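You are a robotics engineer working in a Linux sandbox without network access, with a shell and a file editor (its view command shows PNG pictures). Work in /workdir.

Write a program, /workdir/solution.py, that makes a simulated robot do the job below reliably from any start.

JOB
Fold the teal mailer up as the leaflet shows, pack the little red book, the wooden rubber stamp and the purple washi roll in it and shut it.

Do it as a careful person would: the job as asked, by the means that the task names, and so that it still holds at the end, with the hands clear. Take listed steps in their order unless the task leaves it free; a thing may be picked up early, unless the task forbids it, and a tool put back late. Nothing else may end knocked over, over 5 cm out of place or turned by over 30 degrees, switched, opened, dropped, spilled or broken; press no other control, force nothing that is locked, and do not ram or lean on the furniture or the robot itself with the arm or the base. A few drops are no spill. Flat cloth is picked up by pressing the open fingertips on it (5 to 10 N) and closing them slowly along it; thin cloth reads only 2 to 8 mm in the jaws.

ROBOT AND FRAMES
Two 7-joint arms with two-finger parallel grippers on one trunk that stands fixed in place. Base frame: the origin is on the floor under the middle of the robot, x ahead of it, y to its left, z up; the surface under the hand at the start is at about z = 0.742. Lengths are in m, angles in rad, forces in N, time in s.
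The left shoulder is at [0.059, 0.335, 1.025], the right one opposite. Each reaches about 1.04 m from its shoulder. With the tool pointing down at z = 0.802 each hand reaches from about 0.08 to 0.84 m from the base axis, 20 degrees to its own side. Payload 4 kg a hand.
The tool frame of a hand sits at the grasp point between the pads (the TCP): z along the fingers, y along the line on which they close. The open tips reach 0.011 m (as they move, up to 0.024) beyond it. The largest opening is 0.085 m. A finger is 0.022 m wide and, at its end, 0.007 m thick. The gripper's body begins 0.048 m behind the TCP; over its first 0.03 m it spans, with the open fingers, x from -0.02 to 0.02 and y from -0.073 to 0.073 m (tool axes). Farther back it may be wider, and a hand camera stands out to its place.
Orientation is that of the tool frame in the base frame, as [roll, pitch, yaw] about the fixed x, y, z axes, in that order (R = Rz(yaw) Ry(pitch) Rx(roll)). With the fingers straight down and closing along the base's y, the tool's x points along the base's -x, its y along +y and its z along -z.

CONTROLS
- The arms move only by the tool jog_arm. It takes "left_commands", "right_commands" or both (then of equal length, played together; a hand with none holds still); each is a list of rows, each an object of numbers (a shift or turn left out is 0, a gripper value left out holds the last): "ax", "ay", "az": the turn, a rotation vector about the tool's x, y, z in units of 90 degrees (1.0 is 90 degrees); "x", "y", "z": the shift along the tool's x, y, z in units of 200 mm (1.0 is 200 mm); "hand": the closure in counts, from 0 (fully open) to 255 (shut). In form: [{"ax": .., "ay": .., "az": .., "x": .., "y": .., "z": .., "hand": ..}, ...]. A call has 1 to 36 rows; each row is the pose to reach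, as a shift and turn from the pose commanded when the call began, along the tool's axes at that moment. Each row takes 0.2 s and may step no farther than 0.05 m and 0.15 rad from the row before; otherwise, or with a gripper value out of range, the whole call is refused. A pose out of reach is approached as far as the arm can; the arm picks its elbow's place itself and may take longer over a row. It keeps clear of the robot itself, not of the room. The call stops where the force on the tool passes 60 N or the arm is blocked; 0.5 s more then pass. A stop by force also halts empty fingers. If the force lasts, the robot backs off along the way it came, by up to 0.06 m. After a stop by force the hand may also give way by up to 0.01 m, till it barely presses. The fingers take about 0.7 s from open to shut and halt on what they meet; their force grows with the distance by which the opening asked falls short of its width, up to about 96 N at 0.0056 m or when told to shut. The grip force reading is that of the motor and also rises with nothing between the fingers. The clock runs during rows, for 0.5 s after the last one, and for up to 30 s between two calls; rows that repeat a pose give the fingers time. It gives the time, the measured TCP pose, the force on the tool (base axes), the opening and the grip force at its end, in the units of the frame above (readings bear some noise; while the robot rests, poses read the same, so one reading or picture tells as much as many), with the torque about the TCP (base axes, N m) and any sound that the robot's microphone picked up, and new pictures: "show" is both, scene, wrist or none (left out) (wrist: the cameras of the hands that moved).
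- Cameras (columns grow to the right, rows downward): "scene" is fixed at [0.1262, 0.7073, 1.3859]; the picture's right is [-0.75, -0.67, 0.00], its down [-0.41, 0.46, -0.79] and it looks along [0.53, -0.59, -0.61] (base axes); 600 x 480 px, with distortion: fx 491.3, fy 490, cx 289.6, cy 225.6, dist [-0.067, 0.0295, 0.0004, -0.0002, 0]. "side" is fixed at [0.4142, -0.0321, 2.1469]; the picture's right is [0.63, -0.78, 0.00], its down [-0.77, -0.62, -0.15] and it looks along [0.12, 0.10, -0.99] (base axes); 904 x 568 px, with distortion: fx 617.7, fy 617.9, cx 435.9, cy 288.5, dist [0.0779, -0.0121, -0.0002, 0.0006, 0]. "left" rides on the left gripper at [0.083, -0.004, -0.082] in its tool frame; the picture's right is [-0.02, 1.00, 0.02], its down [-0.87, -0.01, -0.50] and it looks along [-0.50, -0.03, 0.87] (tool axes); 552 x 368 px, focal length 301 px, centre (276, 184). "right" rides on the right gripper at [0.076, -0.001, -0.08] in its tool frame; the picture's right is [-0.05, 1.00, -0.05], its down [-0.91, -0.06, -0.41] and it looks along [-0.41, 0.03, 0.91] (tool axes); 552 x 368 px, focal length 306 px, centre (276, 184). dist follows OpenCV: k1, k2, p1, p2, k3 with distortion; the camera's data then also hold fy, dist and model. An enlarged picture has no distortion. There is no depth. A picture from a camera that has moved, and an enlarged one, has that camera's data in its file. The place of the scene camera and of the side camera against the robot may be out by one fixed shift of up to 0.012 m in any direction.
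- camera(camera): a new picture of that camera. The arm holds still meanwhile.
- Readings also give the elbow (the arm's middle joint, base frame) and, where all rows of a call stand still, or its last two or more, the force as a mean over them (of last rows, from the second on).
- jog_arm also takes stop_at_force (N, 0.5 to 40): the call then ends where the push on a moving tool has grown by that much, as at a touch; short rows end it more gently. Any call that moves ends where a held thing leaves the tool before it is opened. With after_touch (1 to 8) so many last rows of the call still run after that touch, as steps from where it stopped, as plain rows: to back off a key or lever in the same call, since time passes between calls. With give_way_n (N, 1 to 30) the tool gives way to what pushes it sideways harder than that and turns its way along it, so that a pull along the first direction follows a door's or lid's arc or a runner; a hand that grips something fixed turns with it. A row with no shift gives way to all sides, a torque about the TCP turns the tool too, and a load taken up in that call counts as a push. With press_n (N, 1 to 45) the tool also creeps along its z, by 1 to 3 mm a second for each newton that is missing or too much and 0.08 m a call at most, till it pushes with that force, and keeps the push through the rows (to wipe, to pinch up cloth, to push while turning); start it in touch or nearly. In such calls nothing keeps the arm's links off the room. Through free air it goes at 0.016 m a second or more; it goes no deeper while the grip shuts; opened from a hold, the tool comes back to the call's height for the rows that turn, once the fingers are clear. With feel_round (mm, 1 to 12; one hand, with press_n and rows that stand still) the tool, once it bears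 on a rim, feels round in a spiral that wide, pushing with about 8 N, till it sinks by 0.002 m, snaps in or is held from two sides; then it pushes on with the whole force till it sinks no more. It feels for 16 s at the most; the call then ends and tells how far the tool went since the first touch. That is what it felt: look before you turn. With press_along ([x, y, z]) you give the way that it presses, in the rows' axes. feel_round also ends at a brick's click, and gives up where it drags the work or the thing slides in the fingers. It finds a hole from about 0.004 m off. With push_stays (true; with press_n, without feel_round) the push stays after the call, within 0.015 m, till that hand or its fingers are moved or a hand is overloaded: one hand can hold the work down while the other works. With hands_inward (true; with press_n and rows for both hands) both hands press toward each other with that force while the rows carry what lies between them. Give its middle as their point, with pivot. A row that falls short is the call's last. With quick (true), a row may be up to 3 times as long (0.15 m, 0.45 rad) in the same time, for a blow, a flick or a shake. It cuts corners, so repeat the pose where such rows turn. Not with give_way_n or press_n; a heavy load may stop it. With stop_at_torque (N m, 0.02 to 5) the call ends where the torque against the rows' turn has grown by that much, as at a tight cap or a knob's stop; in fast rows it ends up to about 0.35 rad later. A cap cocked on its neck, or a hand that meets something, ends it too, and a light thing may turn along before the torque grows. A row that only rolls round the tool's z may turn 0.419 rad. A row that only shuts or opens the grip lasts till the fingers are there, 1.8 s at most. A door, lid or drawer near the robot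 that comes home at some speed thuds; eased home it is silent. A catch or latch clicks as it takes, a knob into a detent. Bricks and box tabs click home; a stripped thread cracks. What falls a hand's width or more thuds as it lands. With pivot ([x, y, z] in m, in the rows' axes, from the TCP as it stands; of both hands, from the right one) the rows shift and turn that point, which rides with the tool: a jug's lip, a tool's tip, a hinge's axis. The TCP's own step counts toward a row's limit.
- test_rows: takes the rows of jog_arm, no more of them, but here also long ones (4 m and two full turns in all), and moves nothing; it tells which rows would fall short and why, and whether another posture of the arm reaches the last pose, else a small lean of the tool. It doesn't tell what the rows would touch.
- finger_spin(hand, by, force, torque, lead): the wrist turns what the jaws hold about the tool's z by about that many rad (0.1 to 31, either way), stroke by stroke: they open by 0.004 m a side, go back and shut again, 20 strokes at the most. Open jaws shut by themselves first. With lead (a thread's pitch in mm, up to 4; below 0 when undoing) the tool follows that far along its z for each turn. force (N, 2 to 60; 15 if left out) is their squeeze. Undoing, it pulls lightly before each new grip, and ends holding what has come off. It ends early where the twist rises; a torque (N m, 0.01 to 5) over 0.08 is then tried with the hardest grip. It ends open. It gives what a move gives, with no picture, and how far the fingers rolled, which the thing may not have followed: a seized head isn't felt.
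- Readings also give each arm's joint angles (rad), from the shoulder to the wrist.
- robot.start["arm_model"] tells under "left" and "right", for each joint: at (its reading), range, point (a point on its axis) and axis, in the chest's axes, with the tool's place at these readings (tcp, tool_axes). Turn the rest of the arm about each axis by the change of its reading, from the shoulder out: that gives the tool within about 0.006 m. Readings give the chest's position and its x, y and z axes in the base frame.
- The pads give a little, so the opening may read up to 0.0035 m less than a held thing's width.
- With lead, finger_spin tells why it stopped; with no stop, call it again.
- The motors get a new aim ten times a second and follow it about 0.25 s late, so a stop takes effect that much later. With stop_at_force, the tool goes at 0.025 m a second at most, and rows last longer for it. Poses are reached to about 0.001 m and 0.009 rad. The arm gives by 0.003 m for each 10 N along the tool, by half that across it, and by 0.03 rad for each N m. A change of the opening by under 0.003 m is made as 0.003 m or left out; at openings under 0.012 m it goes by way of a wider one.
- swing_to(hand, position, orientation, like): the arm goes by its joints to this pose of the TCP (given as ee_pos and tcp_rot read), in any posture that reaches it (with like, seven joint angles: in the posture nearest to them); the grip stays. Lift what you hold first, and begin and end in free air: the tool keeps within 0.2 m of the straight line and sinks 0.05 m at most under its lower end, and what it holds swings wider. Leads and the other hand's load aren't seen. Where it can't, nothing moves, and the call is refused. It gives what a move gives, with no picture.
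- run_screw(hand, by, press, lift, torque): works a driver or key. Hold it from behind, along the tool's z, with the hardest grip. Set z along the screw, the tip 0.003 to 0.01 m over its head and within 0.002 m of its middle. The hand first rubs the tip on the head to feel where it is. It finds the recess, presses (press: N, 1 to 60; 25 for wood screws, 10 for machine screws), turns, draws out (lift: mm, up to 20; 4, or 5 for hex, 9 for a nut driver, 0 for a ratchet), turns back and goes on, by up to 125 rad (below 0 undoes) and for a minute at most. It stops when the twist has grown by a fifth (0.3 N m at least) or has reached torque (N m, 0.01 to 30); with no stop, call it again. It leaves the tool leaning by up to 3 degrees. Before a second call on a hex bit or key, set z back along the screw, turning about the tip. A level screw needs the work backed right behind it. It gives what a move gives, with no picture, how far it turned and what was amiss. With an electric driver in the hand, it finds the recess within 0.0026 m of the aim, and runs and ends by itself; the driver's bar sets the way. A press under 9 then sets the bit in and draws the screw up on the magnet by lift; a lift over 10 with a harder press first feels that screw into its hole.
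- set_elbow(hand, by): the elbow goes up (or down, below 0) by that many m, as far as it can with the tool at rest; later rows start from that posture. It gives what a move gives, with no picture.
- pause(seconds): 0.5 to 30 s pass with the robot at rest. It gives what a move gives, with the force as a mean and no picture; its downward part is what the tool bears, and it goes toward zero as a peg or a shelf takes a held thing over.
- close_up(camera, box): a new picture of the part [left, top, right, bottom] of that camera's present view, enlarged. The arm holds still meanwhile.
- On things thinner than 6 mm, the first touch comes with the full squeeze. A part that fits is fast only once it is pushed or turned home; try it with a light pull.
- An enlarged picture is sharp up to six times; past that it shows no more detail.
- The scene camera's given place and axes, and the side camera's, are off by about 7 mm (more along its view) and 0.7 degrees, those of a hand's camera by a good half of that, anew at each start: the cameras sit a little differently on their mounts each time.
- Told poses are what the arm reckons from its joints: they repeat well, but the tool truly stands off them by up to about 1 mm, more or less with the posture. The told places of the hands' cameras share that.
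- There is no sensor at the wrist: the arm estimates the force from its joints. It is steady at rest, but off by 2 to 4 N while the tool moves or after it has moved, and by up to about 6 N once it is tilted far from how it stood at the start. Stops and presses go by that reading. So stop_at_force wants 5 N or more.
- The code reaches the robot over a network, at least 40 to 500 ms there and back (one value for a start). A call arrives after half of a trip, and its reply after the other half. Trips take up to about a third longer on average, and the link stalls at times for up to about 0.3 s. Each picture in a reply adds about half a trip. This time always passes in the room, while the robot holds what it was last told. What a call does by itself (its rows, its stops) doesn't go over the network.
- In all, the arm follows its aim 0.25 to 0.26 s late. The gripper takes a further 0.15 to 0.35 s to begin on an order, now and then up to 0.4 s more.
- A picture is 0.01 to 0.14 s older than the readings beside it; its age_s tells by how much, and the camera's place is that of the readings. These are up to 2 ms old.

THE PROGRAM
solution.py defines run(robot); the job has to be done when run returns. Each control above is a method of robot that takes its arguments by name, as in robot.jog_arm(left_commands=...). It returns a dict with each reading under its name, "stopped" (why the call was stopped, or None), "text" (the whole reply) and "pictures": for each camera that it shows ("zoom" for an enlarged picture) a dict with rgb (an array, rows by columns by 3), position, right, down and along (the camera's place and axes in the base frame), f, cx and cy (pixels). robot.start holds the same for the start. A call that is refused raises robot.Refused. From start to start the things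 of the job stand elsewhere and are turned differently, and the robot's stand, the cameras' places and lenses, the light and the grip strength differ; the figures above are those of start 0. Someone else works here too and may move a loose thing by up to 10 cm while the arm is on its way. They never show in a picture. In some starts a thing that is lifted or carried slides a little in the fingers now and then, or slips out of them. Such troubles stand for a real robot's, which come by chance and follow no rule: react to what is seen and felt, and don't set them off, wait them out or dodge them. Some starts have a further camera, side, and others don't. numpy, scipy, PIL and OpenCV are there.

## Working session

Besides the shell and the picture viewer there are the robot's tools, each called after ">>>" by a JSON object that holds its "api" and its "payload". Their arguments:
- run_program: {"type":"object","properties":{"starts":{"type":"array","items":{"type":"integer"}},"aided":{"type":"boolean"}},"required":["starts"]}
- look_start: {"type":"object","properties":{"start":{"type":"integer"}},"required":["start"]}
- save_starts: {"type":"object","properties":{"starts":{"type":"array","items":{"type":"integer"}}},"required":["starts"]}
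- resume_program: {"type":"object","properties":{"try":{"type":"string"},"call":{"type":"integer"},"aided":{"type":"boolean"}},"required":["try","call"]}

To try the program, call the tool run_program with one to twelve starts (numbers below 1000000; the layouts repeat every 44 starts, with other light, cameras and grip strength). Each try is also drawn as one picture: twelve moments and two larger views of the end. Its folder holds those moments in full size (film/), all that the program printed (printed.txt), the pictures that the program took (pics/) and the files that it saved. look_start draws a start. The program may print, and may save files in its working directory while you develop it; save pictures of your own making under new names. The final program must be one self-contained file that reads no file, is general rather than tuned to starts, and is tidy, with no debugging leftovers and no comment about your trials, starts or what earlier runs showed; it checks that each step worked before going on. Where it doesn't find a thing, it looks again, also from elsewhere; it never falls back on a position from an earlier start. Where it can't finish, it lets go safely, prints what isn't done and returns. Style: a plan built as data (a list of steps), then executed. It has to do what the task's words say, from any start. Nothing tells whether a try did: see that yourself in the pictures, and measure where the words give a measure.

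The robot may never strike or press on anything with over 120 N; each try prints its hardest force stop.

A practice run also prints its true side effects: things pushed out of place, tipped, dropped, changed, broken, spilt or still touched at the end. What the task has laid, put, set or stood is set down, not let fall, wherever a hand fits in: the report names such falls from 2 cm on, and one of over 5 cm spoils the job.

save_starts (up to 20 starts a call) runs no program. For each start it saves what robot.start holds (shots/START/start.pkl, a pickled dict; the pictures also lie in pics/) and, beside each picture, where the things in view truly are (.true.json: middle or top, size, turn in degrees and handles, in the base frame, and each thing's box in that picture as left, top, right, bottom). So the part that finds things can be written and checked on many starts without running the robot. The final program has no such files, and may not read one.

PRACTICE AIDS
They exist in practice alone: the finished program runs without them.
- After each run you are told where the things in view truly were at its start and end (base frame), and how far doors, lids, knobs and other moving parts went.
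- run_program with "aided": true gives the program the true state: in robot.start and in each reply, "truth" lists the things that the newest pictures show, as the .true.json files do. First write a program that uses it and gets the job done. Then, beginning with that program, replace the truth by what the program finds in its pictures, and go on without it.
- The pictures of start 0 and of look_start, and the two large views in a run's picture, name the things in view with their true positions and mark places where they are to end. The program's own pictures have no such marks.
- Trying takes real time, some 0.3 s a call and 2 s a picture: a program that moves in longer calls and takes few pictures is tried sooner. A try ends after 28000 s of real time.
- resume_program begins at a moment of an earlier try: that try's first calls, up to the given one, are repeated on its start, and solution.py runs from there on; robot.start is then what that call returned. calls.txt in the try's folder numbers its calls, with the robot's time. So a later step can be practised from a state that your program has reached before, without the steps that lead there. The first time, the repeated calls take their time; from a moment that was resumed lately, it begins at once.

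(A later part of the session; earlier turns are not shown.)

>>> {"api": "run_program", "payload": {"starts": [69,71,73,74,76,121,114,133,139,147]}}

```text
start 69: the program ran to its end; ended at 96 s after 47 calls; force stops 0; side effects: mailer is still touched; picture: runs/051_start69/film.png
truly, at the start (base frame, m): teal mailer middle [0.446, 0.297, 0.744], turned -77.0 degrees; little red book middle [0.575, -0.17, 0.757], turned -45.0 degrees; teal mailer inside top [0.45, 0.297, 0.746], turned -77.0 degrees; wooden rubber stamp middle [0.504, -0.123, 0.757], turned 11.0 degrees; purple washi roll middle [0.427, -0.131, 0.757], turned -33.0 degrees; teal mailer back wall middle [0.539, 0.318, 0.744], turned to -0.0 degrees (shut 90.0, open 0.0); teal mailer right outer wall middle [0.475, 0.165, 0.744], turned to -0.0 degrees (shut 90.0, open 0.0); teal mailer right back ear middle [0.564, 0.199, 0.744], turned to 0.0 degrees (shut 90.0, open 0.0); order board middle [0.502, -0.149, 0.75], turned -96.0 degrees; teal mailer front wall middle [0.353, 0.276, 0.744], turned to 0.0 degrees (shut 90.0, open 0.0); teal mailer right wall top middle [0.484, 0.126, 0.744], turned to 0.0 degrees (shut 90.0, open 0.0); teal mailer right front ear middle [0.381, 0.158, 0.744], turned to -0.0 degrees (shut 90.0, open 0.0); teal mailer right inner wall middle [0.493, 0.088, 0.744], turned to 0.0 degrees (shut 90.0, open 0.0); teal mailer lid middle [0.631, 0.338, 0.744], turned to -0.0 degrees (shut 90.0, open 0.0); teal mailer right lid wing middle [0.656, 0.227, 0.744], turned to 0.0 degrees (shut 90.0, open 0.0); teal mailer left back ear middle [0.511, 0.436, 0.744], turned to 0.0 degrees (shut 90.0, open 0.0)
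truly, at the end (base frame, m): teal mailer middle [0.422, 0.274, 0.744], turned -70.0 degrees; little red book middle [0.575, -0.17, 0.757], turned -45.0 degrees; teal mailer inside top [0.426, 0.275, 0.746], turned -70.0 degrees; wooden rubber stamp middle [0.504, -0.123, 0.757], turned 11.0 degrees; purple washi roll middle [0.427, -0.131, 0.757], turned -33.0 degrees; teal mailer back wall middle [0.512, 0.307, 0.744], turned to -0.0 degrees (shut 90.0, open 0.0); teal mailer left back ear middle [0.468, 0.421, 0.744], turned to 0.0 degrees (shut 90.0, open 0.0); teal mailer left outer wall middle [0.375, 0.401, 0.744], turned to 0.0 degrees (shut 90.0, open 0.0); teal mailer lid middle [0.6, 0.34, 0.744], turned to 0.0 degrees (shut 90.0, open 0.0); teal mailer front wall middle [0.333, 0.241, 0.744], turned to 0.0 degrees (shut 90.0, open 0.0); teal mailer right back ear middle [0.553, 0.193, 0.744], turned to 0.0 degrees (shut 90.0, open 0.0); teal mailer left wall top middle [0.361, 0.438, 0.744], turned to -0.0 degrees (shut 90.0, open 0.0); teal mailer right outer wall middle [0.469, 0.148, 0.744], turned to -0.0 degrees (shut 90.0, open 0.0); teal mailer left lid wing middle [0.56, 0.447, 0.744], turned to 0.0 degrees (shut 90.0, open 0.0); teal mailer left front ear middle [0.292, 0.355, 0.744], turned to 0.1 degrees (shut 90.0, open 0.0); teal mailer left inner wall middle [0.348, 0.475, 0.744], turned to 0.0 degrees (shut 90.0, open 0.0)
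truly, parts that move: teal mailer back wall turns from 90 (shut) to 0 (open) degrees: -0 at the start, -0 to -0 on the way, -0 at the end; teal mailer right outer wall turns from 90 (shut) to 0 (open) degrees: -0 at the start, -0 to -0 on the way, -0 at the end; teal mailer right back ear turns from 90 (shut) to 0 (open) degrees: 0 at the start, 0 to 0 on the way, 0 at the end; teal mailer front wall turns from 90 (shut) to 0 (open) degrees: 0 at the start, 0 to 0 on the way, 0 at the end; teal mailer right wall top turns from 90 (shut) to 0 (open) degrees: 0 at the start, 0 to 0.1 on the way, 0.1 at the end; teal mailer right front ear turns from 90 (shut) to 0 (open) degrees: -0 at the start, -0 to -0 on the way, 0 at the end; teal mailer right inner wall turns from 90 (shut) to 0 (open) degrees: 0 at the start, 0 to 0 on the way, 0 at the end; teal mailer lid turns from 90 (shut) to 0 (open) degrees: -0 at the start, -0 to -0 on the way, 0 at the end
Could not raise the front wall: the front panel stands at 1 degrees.
Not done: raise the front wall; set the blank straight again; raise the back wall; crease the back wall; take hold of the front wall; draw the mailer out; fold the left ears in; change hands; fold the right ears in; set the back wall upright; raise the right outer wall; roll the right inner wall in; change hands; raise the left outer wall; roll the left inner wall in; draw the box to the tray; let go of the front wall; pack the book; pack the stamp; pack the washi roll; take hold of the lid; fold the right wing in; change hands; fold the left wing in; fold the tuck flap in; change hands; tuck the flap in; press the lid home.

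start 71: the program ran to its end; ended at 775 s after 388 calls; force stops 0; side effects: none; picture: runs/051_start71/film.png
truly, at the start (base frame, m): teal mailer middle [0.339, 0.202, 0.742], turned -77.0 degrees; little red book middle [0.598, -0.184, 0.754], turned -82.0 degrees; teal mailer inside top [0.343, 0.203, 0.743], turned -77.0 degrees; wooden rubber stamp middle [0.486, -0.208, 0.755], turned -157.0 degrees; purple washi roll middle [0.396, -0.204, 0.755], turned -24.0 degrees; order board middle [0.498, -0.189, 0.747], turned -82.0 degrees; teal mailer back wall middle [0.432, 0.223, 0.742], turned to -0.0 degrees (shut 90.0, open 0.0); teal mailer right inner wall middle [0.386, -0.007, 0.742], turned to 0.0 degrees (shut 90.0, open 0.0); teal mailer right back ear middle [0.457, 0.104, 0.742], turned to 0.0 degrees (shut 90.0, open 0.0); folded red t-shirt middle [0.717, -0.351, 0.77]; teal mailer lid middle [0.523, 0.244, 0.742], turned to -0.0 degrees (shut 90.0, open 0.0); teal mailer right outer wall middle [0.368, 0.07, 0.742], turned to -0.0 degrees (shut 90.0, open 0.0); teal mailer right lid wing middle [0.548, 0.132, 0.742], turned to 0.0 degrees (shut 90.0, open 0.0); folded red t-shirt middle [0.716, -0.343, 0.75]; teal mailer right wall top middle [0.377, 0.031, 0.742], turned to 0.0 degrees (shut 90.0, open 0.0); teal mailer left back ear middle [0.404, 0.341, 0.742], turned to 0.0 degrees (shut 90.0, open 0.0)
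truly, at the end (base frame, m): teal mailer middle [0.497, 0.201, 0.742], turned -90.0 degrees; little red book middle [0.498, 0.249, 0.751], turned 177.0 degrees; wooden rubber stamp middle [0.473, 0.174, 0.752], turned -90.0 degrees; purple washi roll middle [0.521, 0.172, 0.752], turned 6.0 degrees; teal mailer left wall top middle [0.497, 0.296, 0.815], turned to 88.0 degrees (shut 90.0, open 0.0); teal mailer right wall top middle [0.496, 0.106, 0.815], turned to 86.2 degrees (shut 90.0, open 0.0); teal mailer left lid wing middle [0.499, 0.287, 0.785], turned to 93.0 degrees (shut 90.0, open 0.0); teal mailer lid middle [0.497, 0.201, 0.812], turned to 91.5 degrees (shut 90.0, open 0.0); teal mailer right back ear middle [0.528, 0.106, 0.777], turned to 89.5 degrees (shut 90.0, open 0.0); teal mailer left front ear middle [0.464, 0.297, 0.777], turned to 89.5 degrees (shut 90.0, open 0.0); teal mailer left inner wall middle [0.497, 0.293, 0.779], turned to 91.5 degrees (shut 90.0, open 0.0); teal mailer left outer wall middle [0.497, 0.3, 0.779], turned to 89.6 degrees (shut 90.0, open 0.0); teal mailer right outer wall middle [0.496, 0.103, 0.779], turned to 89.6 degrees (shut 90.0, open 0.0); teal mailer right lid wing middle [0.498, 0.116, 0.785], turned to 93.8 degrees (shut 90.0, open 0.0); teal mailer right inner wall middle [0.496, 0.11, 0.779], turned to 93.2 degrees (shut 90.0, open 0.0); teal mailer left back ear middle [0.529, 0.296, 0.777], turned to 89.5 degrees (shut 90.0, open 0.0)
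truly, parts that move: teal mailer back wall turns from 90 (shut) to 0 (open) degrees: -0 at the start, -0 to 163.3 on the way, 90.8 at the end; teal mailer right inner wall turns from 90 (shut) to 0 (open) degrees: 0 at the start, 0 to 107.1 on the way, 93.2 at the end; teal mailer right back ear turns from 90 (shut) to 0 (open) degrees: 0 at the start, -78.8 to 163.9 on the way, 89.5 at the end; teal mailer lid turns from 90 (shut) to 0 (open) degrees: -0 at the start, -26.7 to 91.5 on the way, 91.5 at the end; teal mailer right outer wall turns from 90 (shut) to 0 (open) degrees: -0 at the start, -0 to 90.4 on the way, 89.6 at the end; teal mailer right lid wing turns from 90 (shut) to 0 (open) degrees: 0 at the start, 0 to 160.2 on the way, 93.8 at the end; teal mailer right wall top turns from 90 (shut) to 0 (open) degrees: 0 at the start, -0.4 to 99.3 on the way, 86.2 at the end; teal mailer left back ear turns from 90 (shut) to 0 (open) degrees: 0 at the start, -78.8 to 165.4 on the way, 89.5 at the end
The mailer is folded, packed and shut.

start 73: the program ran to its end; ended at 649 s after 386 calls; force stops 0; side effects: none; picture: runs/051_start73/film.png
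truly, at the start (base frame, m): teal mailer middle [0.485, 0.314, 0.74], turned -82.0 degrees; little red book middle [0.62, -0.065, 0.752], turned 26.0 degrees; teal mailer inside top [0.489, 0.314, 0.741], turned -82.0 degrees; wooden rubber stamp middle [0.546, -0.1, 0.753], turned -51.0 degrees; purple washi roll middle [0.472, -0.06, 0.752], turned 144.0 degrees; teal mailer back wall middle [0.58, 0.327, 0.74], turned to -0.0 degrees (shut 90.0, open 0.0); teal mailer left back ear middle [0.561, 0.447, 0.74], turned to 0.0 degrees (shut 90.0, open 0.0); teal mailer lid middle [0.673, 0.341, 0.74], turned to -0.0 degrees (shut 90.0, open 0.0); teal mailer right back ear middle [0.596, 0.207, 0.74], turned to 0.0 degrees (shut 90.0, open 0.0); teal mailer left outer wall middle [0.466, 0.447, 0.74], turned to -0.0 degrees (shut 90.0, open 0.0); teal mailer right outer wall middle [0.505, 0.18, 0.74], turned to -0.0 degrees (shut 90.0, open 0.0); teal mailer front wall middle [0.391, 0.3, 0.74], turned to 0.0 degrees (shut 90.0, open 0.0); teal mailer left lid wing middle [0.657, 0.454, 0.74], turned to 0.0 degrees (shut 90.0, open 0.0); teal mailer right lid wing middle [0.689, 0.227, 0.74], turned to 0.0 degrees (shut 90.0, open 0.0); teal mailer left wall top middle [0.461, 0.487, 0.74], turned to 0.0 degrees (shut 90.0, open 0.0); teal mailer right wall top middle [0.51, 0.141, 0.74], turned to 0.0 degrees (shut 90.0, open 0.0)
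truly, at the end (base frame, m): teal mailer middle [0.506, 0.221, 0.74], turned -91.0 degrees; little red book middle [0.511, 0.268, 0.749], turned 177.0 degrees; teal mailer inside top [0.51, 0.221, 0.741], turned -91.0 degrees; wooden rubber stamp middle [0.482, 0.197, 0.75], turned 89.0 degrees; purple washi roll middle [0.532, 0.191, 0.749], turned 173.0 degrees; teal mailer left wall top middle [0.508, 0.316, 0.813], turned to 85.6 degrees (shut 90.0, open 0.0); teal mailer right wall top middle [0.503, 0.126, 0.813], turned to 86.9 degrees (shut 90.0, open 0.0); teal mailer left lid wing middle [0.51, 0.307, 0.783], turned to 92.8 degrees (shut 90.0, open 0.0); teal mailer lid middle [0.506, 0.221, 0.811], turned to 91.5 degrees (shut 90.0, open 0.0); teal mailer left front ear middle [0.475, 0.317, 0.775], turned to 89.5 degrees (shut 90.0, open 0.0); teal mailer right back ear middle [0.535, 0.125, 0.775], turned to 89.5 degrees (shut 90.0, open 0.0); teal mailer left inner wall middle [0.508, 0.313, 0.778], turned to 93.8 degrees (shut 90.0, open 0.0); teal mailer left outer wall middle [0.508, 0.32, 0.777], turned to 89.6 degrees (shut 90.0, open 0.0); teal mailer right outer wall middle [0.503, 0.123, 0.777], turned to 89.6 degrees (shut 90.0, open 0.0); teal mailer right lid wing middle [0.506, 0.136, 0.783], turned to 93.3 degrees (shut 90.0, open 0.0); teal mailer left back ear middle [0.54, 0.316, 0.775], turned to 89.5 degrees (shut 90.0, open 0.0)
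truly, parts that move: teal mailer back wall turns from 90 (shut) to 0 (open) degrees: -0 at the start, -0 to 163.1 on the way, 90.8 at the end; teal mailer left back ear turns from 90 (shut) to 0 (open) degrees: 0 at the start, -78.8 to 166 on the way, 89.5 at the end; teal mailer lid turns from 90 (shut) to 0 (open) degrees: -0 at the start, -26.3 to 91.5 on the way, 91.5 at the end; teal mailer right back ear turns from 90 (shut) to 0 (open) degrees: 0 at the start, -78.8 to 161.9 on the way, 89.5 at the end; teal mailer left outer wall turns from 90 (shut) to 0 (open) degrees: -0 at the start, -0 to 90.3 on the way, 89.6 at the end; teal mailer right outer wall turns from 90 (shut) to 0 (open) degrees: -0 at the start, -0 to 90.4 on the way, 89.6 at the end; teal mailer front wall turns from 90 (shut) to 0 (open) degrees: 0 at the start, 0 to 161.2 on the way, 89.4 at the end; teal mailer left lid wing turns from 90 (shut) to 0 (open) degrees: 0 at the start, -0.1 to 158.9 on the way, 92.8 at the end
The mailer is folded, packed and shut.

start 74: the program ran to its end; ended at 637 s after 375 calls; force stops 0; side effects: none; picture: runs/051_start74/film.png
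truly, at the start (base frame, m): teal mailer middle [0.397, 0.23, 0.745], turned -97.0 degrees; little red book middle [0.55, -0.203, 0.757], turned -171.0 degrees; teal mailer inside top [0.401, 0.229, 0.746], turned -97.0 degrees; wooden rubber stamp middle [0.405, -0.202, 0.758], turned -96.0 degrees; purple washi roll middle [0.476, -0.214, 0.757], turned -24.0 degrees; teal mailer back wall middle [0.492, 0.218, 0.745], turned to -0.0 degrees (shut 90.0, open 0.0); teal mailer left back ear middle [0.504, 0.339, 0.745], turned to 0.0 degrees (shut 90.0, open 0.0); teal mailer lid middle [0.585, 0.207, 0.745], turned to -0.0 degrees (shut 90.0, open 0.0); teal mailer left lid wing middle [0.598, 0.321, 0.745], turned to 0.0 degrees (shut 90.0, open 0.0); teal mailer left outer wall middle [0.412, 0.364, 0.745], turned to -0.0 degrees (shut 90.0, open 0.0); teal mailer right back ear middle [0.476, 0.098, 0.745], turned to 0.0 degrees (shut 90.0, open 0.0); order board middle [0.474, -0.206, 0.75], turned -82.0 degrees; teal mailer left wall top middle [0.417, 0.403, 0.745], turned to 0.0 degrees (shut 90.0, open 0.0); teal mailer right lid wing middle [0.571, 0.094, 0.745], turned to 0.0 degrees (shut 90.0, open 0.0); teal mailer front wall middle [0.302, 0.241, 0.745], turned to 0.0 degrees (shut 90.0, open 0.0); teal mailer right outer wall middle [0.381, 0.095, 0.745], turned to -0.0 degrees (shut 90.0, open 0.0)
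truly, at the end (base frame, m): teal mailer middle [0.505, 0.201, 0.745], turned -89.0 degrees; little red book middle [0.507, 0.249, 0.754], turned -1.0 degrees; teal mailer inside top [0.509, 0.201, 0.746], turned -89.0 degrees; wooden rubber stamp middle [0.483, 0.174, 0.755], turned -89.0 degrees; purple washi roll middle [0.534, 0.171, 0.754], turned 7.0 degrees; teal mailer left wall top middle [0.503, 0.296, 0.818], turned to 86.7 degrees (shut 90.0, open 0.0); teal mailer right wall top middle [0.507, 0.106, 0.818], turned to 87.8 degrees (shut 90.0, open 0.0); teal mailer left lid wing middle [0.505, 0.286, 0.788], turned to 93.0 degrees (shut 90.0, open 0.0); teal mailer lid middle [0.506, 0.201, 0.815], turned to 91.5 degrees (shut 90.0, open 0.0); teal mailer left front ear middle [0.47, 0.295, 0.78], turned to 89.5 degrees (shut 90.0, open 0.0); teal mailer right back ear middle [0.539, 0.106, 0.78], turned to 89.5 degrees (shut 90.0, open 0.0); teal mailer left inner wall middle [0.503, 0.292, 0.782], turned to 92.7 degrees (shut 90.0, open 0.0); teal mailer left outer wall middle [0.503, 0.299, 0.782], turned to 89.6 degrees (shut 90.0, open 0.0); teal mailer right outer wall middle [0.507, 0.102, 0.782], turned to 89.6 degrees (shut 90.0, open 0.0); teal mailer right lid wing middle [0.509, 0.116, 0.788], turned to 93.8 degrees (shut 90.0, open 0.0); teal mailer right inner wall middle [0.507, 0.11, 0.782], turned to 91.6 degrees (shut 90.0, open 0.0)
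truly, parts that move: teal mailer back wall turns from 90 (shut) to 0 (open) degrees: -0 at the start, -0 to 163.2 on the way, 90.8 at the end; teal mailer left back ear turns from 90 (shut) to 0 (open) degrees: 0 at the start, -78.8 to 163.3 on the way, 89.5 at the end; teal mailer lid turns from 90 (shut) to 0 (open) degrees: -0 at the start, -26.5 to 91.5 on the way, 91.5 at the end; teal mailer left lid wing turns from 90 (shut) to 0 (open) degrees: 0 at the start, 0 to 159.2 on the way, 93 at the end; teal mailer left outer wall turns from 90 (shut) to 0 (open) degrees: -0 at the start, -0 to 90.4 on the way, 89.6 at the end; teal mailer right back ear turns from 90 (shut) to 0 (open) degrees: 0 at the start, -78.8 to 163 on the way, 89.5 at the end; teal mailer left wall top turns from 90 (shut) to 0 (open) degrees: 0 at the start, 0 to 99.1 on the way, 86.7 at the end; teal mailer right lid wing turns from 90 (shut) to 0 (open) degrees: 0 at the start, 0 to 160.7 on the way, 93.8 at the end
The mailer is folded, packed and shut.

start 76: the program ran to its end; ended at 752 s after 401 calls; force stops 0; side effects: none; picture: runs/051_start76/film.png
truly, at the start (base frame, m): teal mailer middle [0.384, 0.321, 0.748], turned -76.0 degrees; little red book middle [0.528, -0.076, 0.76], turned 138.0 degrees; teal mailer inside top [0.388, 0.322, 0.749], turned -76.0 degrees; wooden rubber stamp middle [0.449, -0.054, 0.761], turned 78.0 degrees; purple washi roll middle [0.382, -0.074, 0.761], turned 116.0 degrees; order board middle [0.452, -0.066, 0.753], turned -90.0 degrees; teal mailer right inner wall middle [0.435, 0.113, 0.748], turned to 0.0 degrees (shut 90.0, open 0.0); teal mailer right wall top middle [0.426, 0.151, 0.748],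 turned to 0.0 degrees (shut 90.0, open 0.0); teal mailer back wall middle [0.477, 0.344, 0.748], turned to -0.0 degrees (shut 90.0, open 0.0); teal mailer left back ear middle [0.446, 0.461, 0.748], turned to 0.0 degrees (shut 90.0, open 0.0); teal mailer right front ear middle [0.322, 0.18, 0.748], turned to -0.0 degrees (shut 90.0, open 0.0); teal mailer right outer wall middle [0.416, 0.19, 0.748], turned to -0.0 degrees (shut 90.0, open 0.0); teal mailer left outer wall middle [0.351, 0.452, 0.748], turned to -0.0 degrees (shut 90.0, open 0.0); teal mailer lid middle [0.568, 0.366, 0.748], turned to -0.0 degrees (shut 90.0, open 0.0); teal mailer left lid wing middle [0.54, 0.477, 0.748], turned to 0.0 degrees (shut 90.0, open 0.0); teal mailer left wall top middle [0.342, 0.49, 0.748], turned to 0.0 degrees (shut 90.0, open 0.0)
truly, at the end (base frame, m): teal mailer middle [0.5, 0.225, 0.748], turned -87.0 degrees; little red book middle [0.502, 0.268, 0.757], turned -176.0 degrees; teal mailer inside top [0.504, 0.225, 0.749], turned -87.0 degrees; wooden rubber stamp middle [0.478, 0.198, 0.758], turned 94.0 degrees; purple washi roll middle [0.528, 0.196, 0.758], turned 149.0 degrees; teal mailer left wall top middle [0.494, 0.32, 0.821], turned to 86.9 degrees (shut 90.0, open 0.0); teal mailer right wall top middle [0.505, 0.13, 0.821], turned to 87.4 degrees (shut 90.0, open 0.0); teal mailer left lid wing middle [0.496, 0.311, 0.791], turned to 92.4 degrees (shut 90.0, open 0.0); teal mailer lid middle [0.5, 0.225, 0.819], turned to 91.4 degrees (shut 90.0, open 0.0); teal mailer left front ear middle [0.461, 0.318, 0.783], turned to 89.5 degrees (shut 90.0, open 0.0); teal mailer right back ear middle [0.537, 0.132, 0.783], turned to 89.5 degrees (shut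 90.0, open 0.0); teal mailer left inner wall middle [0.494, 0.316, 0.785], turned to 92.6 degrees (shut 90.0, open 0.0); teal mailer left outer wall middle [0.494, 0.323, 0.785], turned to 89.6 degrees (shut 90.0, open 0.0); teal mailer right outer wall middle [0.505, 0.127, 0.785], turned to 89.6 degrees (shut 90.0, open 0.0); teal mailer right lid wing middle [0.506, 0.14, 0.791], turned to 93.3 degrees (shut 90.0, open 0.0); teal mailer left back ear middle [0.526, 0.322, 0.783], turned to 89.5 degrees (shut 90.0, open 0.0)
truly, parts that move: teal mailer right inner wall turns from 90 (shut) to 0 (open) degrees: 0 at the start, 0 to 106.4 on the way, 92 at the end; teal mailer right wall top turns from 90 (shut) to 0 (open) degrees: 0 at the start, 0 to 98.9 on the way, 87.4 at the end; teal mailer back wall turns from 90 (shut) to 0 (open) degrees: -0 at the start, -0 to 152.2 on the way, 90.9 at the end; teal mailer left back ear turns from 90 (shut) to 0 (open) degrees: 0 at the start, -39.5 to 160.4 on the way, 89.5 at the end; teal mailer right front ear turns from 90 (shut) to 0 (open) degrees: -0 at the start, -78.9 to 172 on the way, 89.5 at the end; teal mailer right outer wall turns from 90 (shut) to 0 (open) degrees: -0 at the start, -0 to 90.4 on the way, 89.6 at the end; teal mailer left outer wall turns from 90 (shut) to 0 (open) degrees: -0 at the start, -0 to 90.4 on the way, 89.6 at the end; teal mailer lid turns from 90 (shut) to 0 (open) degrees: -0 at the start, -5.1 to 91.5 on the way, 91.4 at the end
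The mailer is folded, packed and shut.

start 121: the program ran to its end; ended at 798 s after 410 calls; force stops 0; side effects: none; picture: runs/051_start121/film.png
truly, at the start (base frame, m): teal mailer middle [0.356, 0.244, 0.742], turned -74.0 degrees; little red book middle [0.342, -0.292, 0.755], turned -105.0 degrees; teal mailer inside top [0.36, 0.246, 0.744], turned -74.0 degrees; wooden rubber stamp middle [0.348, -0.203, 0.756], turned 76.0 degrees; purple washi roll middle [0.331, -0.11, 0.755], turned 81.0 degrees; teal mailer right back ear middle [0.48, 0.153, 0.742], turned to 0.0 degrees (shut 90.0, open 0.0); teal mailer back wall middle [0.449, 0.27, 0.742], turned to -0.0 degrees (shut 90.0, open 0.0); teal mailer right lid wing middle [0.569, 0.185, 0.742], turned to 0.0 degrees (shut 90.0, open 0.0); teal mailer lid middle [0.539, 0.295, 0.742], turned to -0.0 degrees (shut 90.0, open 0.0); order board middle [0.329, -0.21, 0.748], turned 180.0 degrees; teal mailer right outer wall middle [0.393, 0.114, 0.742], turned to -0.0 degrees (shut 90.0, open 0.0); teal mailer tuck flap middle [0.626, 0.319, 0.742], turned to -0.0 degrees (shut 90.0, open 0.0); teal mailer right wall top middle [0.403, 0.076, 0.742], turned to 0.0 degrees (shut 90.0, open 0.0); teal mailer left lid wing middle [0.508, 0.405, 0.742], turned to 0.0 degrees (shut 90.0, open 0.0); teal mailer left back ear middle [0.415, 0.387, 0.742], turned to 0.0 degrees (shut 90.0, open 0.0); teal mailer right inner wall middle [0.414, 0.038, 0.742], turned to 0.0 degrees (shut 90.0, open 0.0)
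truly, at the end (base frame, m): teal mailer middle [0.5, 0.201, 0.742], turned -90.0 degrees; little red book middle [0.503, 0.25, 0.751], turned 177.0 degrees; teal mailer inside top [0.504, 0.201, 0.744], turned -90.0 degrees; wooden rubber stamp middle [0.477, 0.175, 0.752], turned 90.0 degrees; purple washi roll middle [0.522, 0.17, 0.752], turned 165.0 degrees; teal mailer left wall top middle [0.5, 0.296, 0.815], turned to 89.3 degrees (shut 90.0, open 0.0); teal mailer right wall top middle [0.5, 0.105, 0.815], turned to 88.2 degrees (shut 90.0, open 0.0); teal mailer left lid wing middle [0.502, 0.286, 0.786], turned to 93.6 degrees (shut 90.0, open 0.0); teal mailer lid middle [0.501, 0.201, 0.813], turned to 91.5 degrees (shut 90.0, open 0.0); teal mailer left front ear middle [0.467, 0.296, 0.778], turned to 89.5 degrees (shut 90.0, open 0.0); teal mailer right back ear middle [0.532, 0.105, 0.777], turned to 89.5 degrees (shut 90.0, open 0.0); teal mailer left inner wall middle [0.5, 0.292, 0.779], turned to 90.1 degrees (shut 90.0, open 0.0); teal mailer left outer wall middle [0.5, 0.299, 0.779], turned to 89.6 degrees (shut 90.0, open 0.0); teal mailer right outer wall middle [0.5, 0.102, 0.779], turned to 89.6 degrees (shut 90.0, open 0.0); teal mailer left back ear middle [0.532, 0.296, 0.777], turned to 89.5 degrees (shut 90.0, open 0.0); teal mailer right lid wing middle [0.502, 0.115, 0.786], turned to 93.3 degrees (shut 90.0, open 0.0)
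truly, parts that move: teal mailer right back ear turns from 90 (shut) to 0 (open) degrees: 0 at the start, -78.8 to 163.1 on the way, 89.5 at the end; teal mailer back wall turns from 90 (shut) to 0 (open) degrees: -0 at the start, -0 to 163.2 on the way, 90.8 at the end; teal mailer right lid wing turns from 90 (shut) to 0 (open) degrees: 0 at the start, 0 to 159.3 on the way, 93.3 at the end; teal mailer lid turns from 90 (shut) to 0 (open) degrees: -0 at the start, -26.6 to 91.5 on the way, 91.5 at the end; teal mailer right outer wall turns from 90 (shut) to 0 (open) degrees: -0 at the start, -0 to 90.4 on the way, 89.6 at the end; teal mailer tuck flap turns from 90 (shut) to 0 (open) degrees: -0 at the start, -1.5 to 119.4 on the way, 88.2 at the end; teal mailer right wall top turns from 90 (shut) to 0 (open) degrees: 0 at the start, -0.4 to 99 on the way, 88.2 at the end; teal mailer left lid wing turns from 90 (shut) to 0 (open) degrees: 0 at the start, 0 to 159.7 on the way, 93.6 at the end
The mailer is folded, packed and shut.

start 114: the program ran to its end; ended at 749 s after 443 calls; force stops 0; side effects: none; picture: runs/051_start114/film.png
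truly, at the start (base frame, m): teal mailer middle [0.413, 0.16, 0.743], turned -127.0 degrees; little red book middle [0.472, -0.267, 0.755], turned -158.0 degrees; teal mailer inside top [0.416, 0.158, 0.745], turned -127.0 degrees; wooden rubber stamp middle [0.38, -0.25, 0.756], turned 30.0 degrees; purple washi roll middle [0.322, -0.217, 0.756], turned 159.0 degrees; teal mailer back wall middle [0.489, 0.103, 0.743], turned to -0.0 degrees (shut 90.0, open 0.0); teal mailer right back ear middle [0.415, 0.007, 0.743], turned to 0.0 degrees (shut 90.0, open 0.0); order board middle [0.402, -0.245, 0.749], turned -97.0 degrees; teal mailer right outer wall middle [0.332, 0.052, 0.743], turned to -0.0 degrees (shut 90.0, open 0.0); teal mailer lid middle [0.564, 0.046, 0.743], turned to -0.0 degrees (shut 90.0, open 0.0); teal mailer left back ear middle [0.561, 0.201, 0.743], turned to 0.0 degrees (shut 90.0, open 0.0); teal mailer front wall middle [0.337, 0.217, 0.743], turned to 0.0 degrees (shut 90.0, open 0.0); teal mailer left outer wall middle [0.494, 0.268, 0.743], turned to -0.0 degrees (shut 90.0, open 0.0); teal mailer right wall top middle [0.308, 0.02, 0.743], turned to 0.0 degrees (shut 90.0, open 0.0); teal mailer right lid wing middle [0.495, -0.045, 0.743], turned to 0.0 degrees (shut 90.0, open 0.0); teal mailer right front ear middle [0.264, 0.12, 0.743], turned to -0.0 degrees (shut 90.0, open 0.0)
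truly, at the end (base frame, m): teal mailer middle [0.525, 0.188, 0.743], turned -89.0 degrees; little red book middle [0.532, 0.232, 0.752], turned -4.0 degrees; wooden rubber stamp middle [0.503, 0.16, 0.753], turned 90.0 degrees; purple washi roll middle [0.549, 0.159, 0.761], turned -165.0 degrees; teal mailer left wall top middle [0.523, 0.283, 0.816], turned to 89.3 degrees (shut 90.0, open 0.0); teal mailer right wall top middle [0.528, 0.093, 0.816], turned to 85.0 degrees (shut 90.0, open 0.0); teal mailer left lid wing middle [0.525, 0.274, 0.787], turned to 92.1 degrees (shut 90.0, open 0.0); teal mailer lid middle [0.526, 0.188, 0.814], turned to 91.5 degrees (shut 90.0, open 0.0); teal mailer left front ear middle [0.49, 0.282, 0.779], turned to 90.0 degrees (shut 90.0, open 0.0); teal mailer left inner wall middle [0.523, 0.28, 0.78], turned to 90.2 degrees (shut 90.0, open 0.0); teal mailer left outer wall middle [0.523, 0.287, 0.78], turned to 89.6 degrees (shut 90.0, open 0.0); teal mailer right back ear middle [0.56, 0.094, 0.778], turned to 89.5 degrees (shut 90.0, open 0.0); teal mailer left back ear middle [0.555, 0.284, 0.778], turned to 89.5 degrees (shut 90.0, open 0.0); teal mailer right outer wall middle [0.528, 0.09, 0.78], turned to 89.6 degrees (shut 90.0, open 0.0); teal mailer right lid wing middle [0.529, 0.103, 0.787], turned to 92.8 degrees (shut 90.0, open 0.0); teal mailer right inner wall middle [0.528, 0.097, 0.781], turned to 94.4 degrees (shut 90.0, open 0.0)
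truly, parts that move: teal mailer back wall turns from 90 (shut) to 0 (open) degrees: -0 at the start, -0 to 146.1 on the way, 90.8 at the end; teal mailer right back ear turns from 90 (shut) to 0 (open) degrees: 0 at the start, -18.6 to 158.9 on the way, 89.5 at the end; teal mailer right outer wall turns from 90 (shut) to 0 (open) degrees: -0 at the start, -0 to 90.3 on the way, 89.6 at the end; teal mailer lid turns from 90 (shut) to 0 (open) degrees: -0 at the start, -1 to 91.5 on the way, 91.5 at the end; teal mailer left back ear turns from 90 (shut) to 0 (open) degrees: 0 at the start, -18.6 to 157.7 on the way, 89.5 at the end; teal mailer front wall turns from 90 (shut) to 0 (open) degrees: 0 at the start, 0 to 161.7 on the way, 89.4 at the end; teal mailer left outer wall turns from 90 (shut) to 0 (open) degrees: -0 at the start, -0.6 to 90.4 on the way, 89.6 at the end; teal mailer right wall top turns from 90 (shut) to 0 (open) degrees: 0 at the start, -0.3 to 85.2 on the way, 85 at the end
The mailer is folded, packed and shut.

start 133: the program ran to its end; ended at 799 s after 383 calls; force stops 0; side effects: none; picture: runs/051_start133/film.png
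truly, at the start (base frame, m): teal mailer middle [0.36, 0.229, 0.746], turned -94.0 degrees; little red book middle [0.622, -0.112, 0.758], turned -27.0 degrees; teal mailer inside top [0.364, 0.228, 0.747], turned -94.0 degrees; wooden rubber stamp middle [0.436, -0.136, 0.759], turned -70.0 degrees; purple washi roll middle [0.531, -0.139, 0.759], turned -78.0 degrees; teal mailer back wall middle [0.456, 0.222, 0.746], turned to -0.0 degrees (shut 90.0, open 0.0); teal mailer lid middle [0.549, 0.216, 0.746], turned to -0.0 degrees (shut 90.0, open 0.0); teal mailer left back ear middle [0.462, 0.343, 0.746], turned to 0.0 degrees (shut 90.0, open 0.0); teal mailer left lid wing middle [0.557, 0.33, 0.746], turned to 0.0 degrees (shut 90.0, open 0.0); teal mailer left outer wall middle [0.369, 0.363, 0.746], turned to -0.0 degrees (shut 90.0, open 0.0); teal mailer right back ear middle [0.446, 0.101, 0.746], turned to 0.0 degrees (shut 90.0, open 0.0); teal mailer right lid wing middle [0.541, 0.102, 0.746], turned to 0.0 degrees (shut 90.0, open 0.0); teal mailer tuck flap middle [0.639, 0.21, 0.746], turned to -0.0 degrees (shut 90.0, open 0.0); teal mailer left wall top middle [0.372, 0.403, 0.746], turned to 0.0 degrees (shut 90.0, open 0.0); order board middle [0.536, -0.122, 0.751], turned -84.0 degrees; teal mailer right outer wall middle [0.351, 0.094, 0.746], turned to -0.0 degrees (shut 90.0, open 0.0)
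truly, at the end (base frame, m): teal mailer middle [0.503, 0.201, 0.746], turned -89.0 degrees; little red book middle [0.506, 0.248, 0.755], turned 1.0 degrees; teal mailer inside top [0.507, 0.201, 0.747], turned -89.0 degrees; wooden rubber stamp middle [0.478, 0.174, 0.756], turned -89.0 degrees; purple washi roll middle [0.531, 0.171, 0.756], turned -46.0 degrees; teal mailer left wall top middle [0.502, 0.297, 0.819], turned to 87.0 degrees (shut 90.0, open 0.0); teal mailer right wall top middle [0.505, 0.106, 0.819], turned to 87.5 degrees (shut 90.0, open 0.0); teal mailer left lid wing middle [0.504, 0.286, 0.789], turned to 94.9 degrees (shut 90.0, open 0.0); teal mailer lid middle [0.504, 0.201, 0.816], turned to 91.5 degrees (shut 90.0, open 0.0); teal mailer right back ear middle [0.537, 0.107, 0.78], turned to 89.5 degrees (shut 90.0, open 0.0); teal mailer left front ear middle [0.469, 0.296, 0.781], turned to 89.5 degrees (shut 90.0, open 0.0); teal mailer left inner wall middle [0.502, 0.293, 0.783], turned to 92.5 degrees (shut 90.0, open 0.0); teal mailer left outer wall middle [0.502, 0.3, 0.782], turned to 89.6 degrees (shut 90.0, open 0.0); teal mailer right outer wall middle [0.505, 0.103, 0.782], turned to 89.6 degrees (shut 90.0, open 0.0); teal mailer right lid wing middle [0.507, 0.116, 0.789], turned to 93.8 degrees (shut 90.0, open 0.0); teal mailer right inner wall middle [0.505, 0.11, 0.783], turned to 91.9 degrees (shut 90.0, open 0.0)
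truly, parts that move: teal mailer back wall turns from 90 (shut) to 0 (open) degrees: -0 at the start, -0 to 163.3 on the way, 90.8 at the end; teal mailer lid turns from 90 (shut) to 0 (open) degrees: -0 at the start, -26.7 to 91.5 on the way, 91.5 at the end; teal mailer left back ear turns from 90 (shut) to 0 (open) degrees: 0 at the start, -78.8 to 165.8 on the way, 89.5 at the end; teal mailer left lid wing turns from 90 (shut) to 0 (open) degrees: 0 at the start, -0.4 to 161.7 on the way, 94.9 at the end; teal mailer left outer wall turns from 90 (shut) to 0 (open) degrees: -0 at the start, -0 to 90.4 on the way, 89.6 at the end; teal mailer right back ear turns from 90 (shut) to 0 (open) degrees: 0 at the start, -78.8 to 163.4 on the way, 89.5 at the end; teal mailer right lid wing turns from 90 (shut) to 0 (open) degrees: 0 at the start, 0 to 159.8 on the way, 93.8 at the end; teal mailer tuck flap turns from 90 (shut) to 0 (open) degrees: -0 at the start, -0.1 to 115.1 on the way, 88.1 at the end
The mailer is folded, packed and shut.

start 139: the program ran to its end; ended at 424 s after 209 calls; force stops 0; side effects: none; picture: runs/051_start139/film.png
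truly, at the start (base frame, m): teal mailer middle [0.412, 0.214, 0.746], turned -77.0 degrees; little red book middle [0.519, -0.209, 0.759], turned 142.0 degrees; teal mailer inside top [0.415, 0.214, 0.748], turned -77.0 degrees; wooden rubber stamp middle [0.43, -0.226, 0.759], turned 111.0 degrees; purple washi roll middle [0.345, -0.231, 0.759], turned -171.0 degrees; order board middle [0.439, -0.217, 0.752], turned -94.0 degrees; teal mailer back wall middle [0.505, 0.235, 0.746], turned to -0.0 degrees (shut 90.0, open 0.0); teal mailer lid middle [0.596, 0.257, 0.746], turned to -0.0 degrees (shut 90.0, open 0.0); teal mailer left back ear middle [0.475, 0.353, 0.746], turned to 0.0 degrees (shut 90.0, open 0.0); teal mailer left lid wing middle [0.57, 0.368, 0.746], turned to 0.0 degrees (shut 90.0, open 0.0); folded red t-shirt middle [0.573, -0.432, 0.775]; teal mailer right back ear middle [0.531, 0.117, 0.746], turned to 0.0 degrees (shut 90.0, open 0.0); teal mailer right lid wing middle [0.622, 0.145, 0.746], turned to 0.0 degrees (shut 90.0, open 0.0); teal mailer tuck flap middle [0.684, 0.277, 0.746], turned to -0.0 degrees (shut 90.0, open 0.0); teal mailer left outer wall middle [0.381, 0.345, 0.746], turned to -0.0 degrees (shut 90.0, open 0.0); folded red t-shirt middle [0.577, -0.425, 0.755]
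truly, at the end (base frame, m): teal mailer middle [0.503, 0.231, 0.746], turned -81.0 degrees; little red book middle [0.519, -0.209, 0.759], turned 142.0 degrees; teal mailer inside top [0.507, 0.232, 0.748], turned -81.0 degrees; wooden rubber stamp middle [0.43, -0.226, 0.759], turned 111.0 degrees; purple washi roll middle [0.345, -0.231, 0.759], turned -171.0 degrees; teal mailer right wall top middle [0.519, 0.137, 0.82], turned to 85.5 degrees (shut 90.0, open 0.0); teal mailer right lid wing middle [0.586, 0.129, 0.876], turned to 0.3 degrees (shut 90.0, open 0.0); teal mailer right front ear middle [0.487, 0.132, 0.782], turned to 89.5 degrees (shut 90.0, open 0.0); teal mailer tuck flap middle [0.575, 0.243, 0.966], turned to 0.5 degrees (shut 90.0, open 0.0); teal mailer lid middle [0.568, 0.242, 0.876], turned to -3.8 degrees (shut 90.0, open 0.0); teal mailer right inner wall middle [0.518, 0.141, 0.784], turned to 93.9 degrees (shut 90.0, open 0.0); teal mailer right outer wall middle [0.519, 0.134, 0.783], turned to 89.6 degrees (shut 90.0, open 0.0); teal mailer left lid wing middle [0.549, 0.355, 0.876], turned to -0.0 degrees (shut 90.0, open 0.0); teal mailer front wall middle [0.445, 0.222, 0.782], turned to 89.6 degrees (shut 90.0, open 0.0); teal mailer right back ear middle [0.552, 0.143, 0.782], turned to 89.5 degrees (shut 90.0, open 0.0); teal mailer back wall middle [0.562, 0.241, 0.783], turned to 89.0 degrees (shut 90.0, open 0.0)
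truly, parts that move: teal mailer back wall turns from 90 (shut) to 0 (open) degrees: -0 at the start, -0 to 163.2 on the way, 89 at the end; teal mailer lid turns from 90 (shut) to 0 (open) degrees: -0 at the start, -26.5 to 37.8 on the way, -3.8 at the end; teal mailer left back ear turns from 90 (shut) to 0 (open) degrees: 0 at the start, -78.8 to 165.6 on the way, 96.4 at the end; teal mailer left lid wing turns from 90 (shut) to 0 (open) degrees: 0 at the start, 0 to 7 on the way, -0 at the end; teal mailer right back ear turns from 90 (shut) to 0 (open) degrees: 0 at the start, -78.8 to 163.9 on the way, 89.5 at the end; teal mailer right lid wing turns from 90 (shut) to 0 (open) degrees: 0 at the start, 0 to 0.3 on the way, 0.3 at the end; teal mailer tuck flap turns from 90 (shut) to 0 (open) degrees: -0 at the start, -0.1 to 0.5 on the way, 0.5 at the end; teal mailer left outer wall turns from 90 (shut) to 0 (open) degrees: -0 at the start, -0 to 6.8 on the way, 1.8 at the end
Could not raise the left outer wall: the left outer panel stands at -0 degrees.
Not done: raise the left outer wall; roll the left inner wall in; draw the box to the tray; let go of the front wall; pack the book; pack the stamp; pack the washi roll; take hold of the lid; fold the right wing in; change hands; fold the left wing in; fold the tuck flap in; change hands; tuck the flap in; press the lid home.

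start 147: the program ran to its end; ended at 701 s after 380 calls; force stops 0; side effects: none; picture: runs/051_start147/film.png
truly, at the start (base frame, m): teal mailer middle [0.433, 0.219, 0.745], turned -113.0 degrees; little red book middle [0.491, -0.195, 0.757], turned -137.0 degrees; teal mailer inside top [0.436, 0.217, 0.746], turned -113.0 degrees; wooden rubber stamp middle [0.404, -0.219, 0.758], turned 100.0 degrees; purple washi roll middle [0.323, -0.184, 0.757], turned -97.0 degrees; teal mailer back wall middle [0.521, 0.181, 0.745], turned to -0.0 degrees (shut 90.0, open 0.0); order board middle [0.409, -0.196, 0.751], turned -89.0 degrees; teal mailer left back ear middle [0.567, 0.293, 0.745], turned to 0.0 degrees (shut 90.0, open 0.0); teal mailer lid middle [0.607, 0.144, 0.745], turned to -0.0 degrees (shut 90.0, open 0.0); teal mailer left outer wall middle [0.486, 0.343, 0.745], turned to -0.0 degrees (shut 90.0, open 0.0); teal mailer right back ear middle [0.471, 0.07, 0.745], turned to 0.0 degrees (shut 90.0, open 0.0); teal mailer left lid wing middle [0.652, 0.249, 0.745], turned to 0.0 degrees (shut 90.0, open 0.0); folded red t-shirt middle [0.566, -0.391, 0.773]; teal mailer front wall middle [0.345, 0.257, 0.745], turned to 0.0 degrees (shut 90.0, open 0.0); teal mailer right outer wall middle [0.379, 0.095, 0.745], turned to -0.0 degrees (shut 90.0, open 0.0); teal mailer left wall top middle [0.502, 0.379, 0.745], turned to 0.0 degrees (shut 90.0, open 0.0)
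truly, at the end (base frame, m): teal mailer middle [0.5, 0.198, 0.745], turned -89.0 degrees; little red book middle [0.503, 0.239, 0.754], turned -1.0 degrees; teal mailer inside top [0.504, 0.198, 0.746], turned -89.0 degrees; wooden rubber stamp middle [0.477, 0.171, 0.755], turned 90.0 degrees; purple washi roll middle [0.526, 0.168, 0.754], turned -67.0 degrees; teal mailer left wall top middle [0.498, 0.293, 0.818], turned to 88.9 degrees (shut 90.0, open 0.0); teal mailer right wall top middle [0.501, 0.103, 0.818], turned to 91.1 degrees (shut 90.0, open 0.0); teal mailer left lid wing middle [0.5, 0.283, 0.788], turned to 93.6 degrees (shut 90.0, open 0.0); teal mailer lid middle [0.5, 0.198, 0.816], turned to 91.5 degrees (shut 90.0, open 0.0); teal mailer left front ear middle [0.465, 0.292, 0.78], turned to 89.5 degrees (shut 90.0, open 0.0); teal mailer left inner wall middle [0.498, 0.289, 0.782], turned to 90.6 degrees (shut 90.0, open 0.0); teal mailer left outer wall middle [0.498, 0.296, 0.782], turned to 89.6 degrees (shut 90.0, open 0.0); teal mailer right outer wall middle [0.501, 0.099, 0.782], turned to 89.6 degrees (shut 90.0, open 0.0); teal mailer right lid wing middle [0.502, 0.113, 0.788], turned to 94.3 degrees (shut 90.0, open 0.0); teal mailer left back ear middle [0.53, 0.293, 0.78], turned to 89.5 degrees (shut 90.0, open 0.0); teal mailer right inner wall middle [0.501, 0.106, 0.782], turned to 88.4 degrees (shut 90.0, open 0.0)
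truly, parts that move: teal mailer back wall turns from 90 (shut) to 0 (open) degrees: -0 at the start, -0 to 163.3 on the way, 90.8 at the end; teal mailer left back ear turns from 90 (shut) to 0 (open) degrees: 0 at the start, -78.8 to 166.6 on the way, 89.5 at the end; teal mailer lid turns from 90 (shut) to 0 (open) degrees: -0 at the start, -26.7 to 91.5 on the way, 91.5 at the end; teal mailer left outer wall turns from 90 (shut) to 0 (open) degrees: -0 at the start, -0 to 90.4 on the way, 89.6 at the end; teal mailer right back ear turns from 90 (shut) to 0 (open) degrees: 0 at the start, -78.8 to 163.5 on the way, 89.5 at the end; teal mailer left lid wing turns from 90 (shut) to 0 (open) degrees: 0 at the start, 0 to 160 on the way, 93.6 at the end; teal mailer front wall turns from 90 (shut) to 0 (open) degrees: 0 at the start, 0 to 161.7 on the way, 89.4 at the end; teal mailer right outer wall turns from 90 (shut) to 0 (open) degrees: -0 at the start, -0 to 90.4 on the way, 89.6 at the end
The mailer is folded, packed and shut.
```

```bash
cd /workdir && sed -n '18,47p' runs/051_start69/calls.txt | awk '{printf "%s:%s ",$1,substr($4,1,3)}'; echo; tail -24 runs/051_start139/calls.txt | awk '{printf "%s:%s:%s ",$1,$2,substr($4,1,3)}'; echo; python3 - <<'E'
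import glob
from PIL import Image
a=sorted(glob.glob('runs/051_start69/pics/*.png')); b=sorted(glob.glob('runs/051_start139/pics/*.png'))
print([f.split('/')[-1] for f in a[-8:]],[f.split('/')[-1] for f in b[-7:]])
def last(fs,k):
    r=[i for i,f in enumerate(fs) if f.endswith('right.png')][-k]; return fs[r-2:r+1]
fs=last(a,2)+last(b,2)
W=Image.new('RGB',(1380,614))
for i,f in enumerate(fs): W.paste(Image.open(f).convert('RGB').resize((460,307)),((i%3)*460,(i//3)*307))
W.save('/tmp/a.png')
E
```

```text
18:cam 19:jog 20:jog 21:clo 22:cam 23:cam 24:jog 25:jog 26:jog 27:jog 28:jog 29:jog 30:clo 31:cam 32:cam 33:jog 34:jog 35:jog 36:jog 37:jog 38:jog 39:jog 40:jog 41:clo 42:cam 43:cam 44:jog 45:jog 46:jog 47:jog 
186:374.4:clo 187:374.8:cam 188:375.1:cam 189:380.2:jog 190:384.4:jog 191:387.4:jog 192:388.4:jog 193:388.6:clo 194:389.0:cam 195:389.3:cam 196:394.7:jog 197:394.9:clo 198:395.2:cam 199:395.6:cam 200:398.7:jog 201:400.2:jog 202:405.1:jog 203:405.3:clo 204:405.7:cam 205:406.0:cam 206:408.7:jog 207:415.0:jog 208:417.4:jog 209:423.7:jog 
['028_left.png', '029_right.png', '038_zoom.png', '039_left.png', '040_right.png', '052_zoom.png', '053_left.png', '054_right.png'] ['230_right.png', '233_zoom.png', '234_left.png', '235_right.png', '239_zoom.png', '240_left.png', '241_right.png']
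```

View /tmp/a.png

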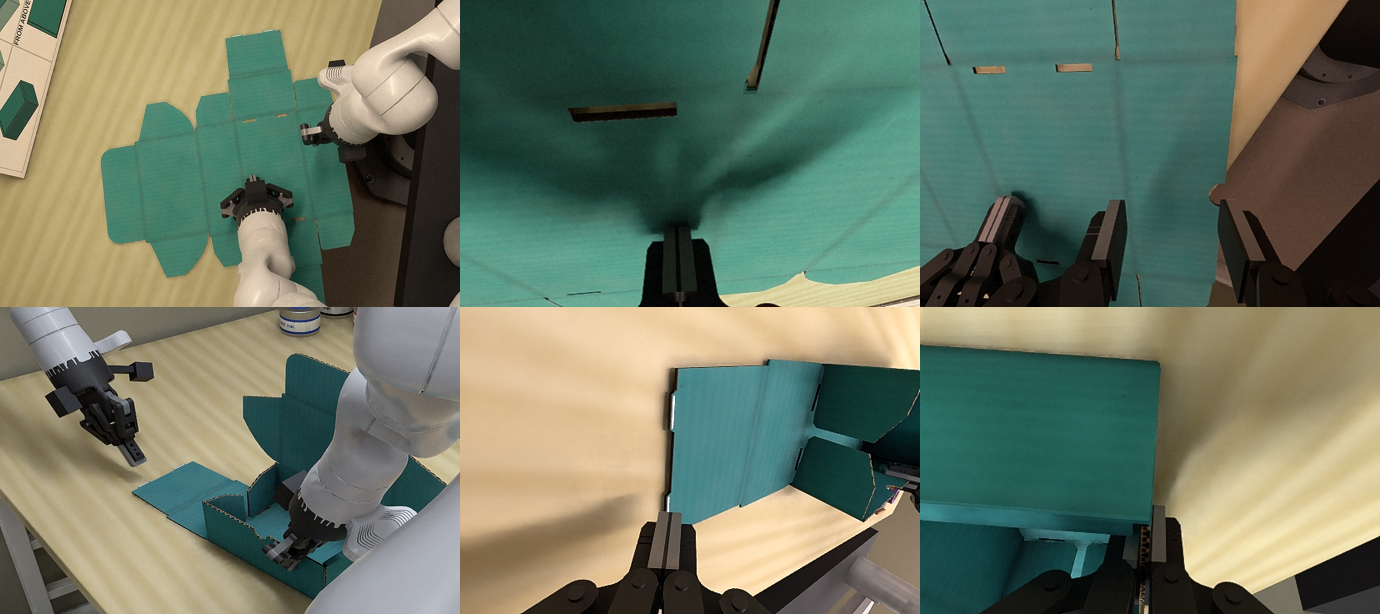

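```bash
cd /workdir && SIDE=1 dev/b2 25
```

```text
(no output)
```

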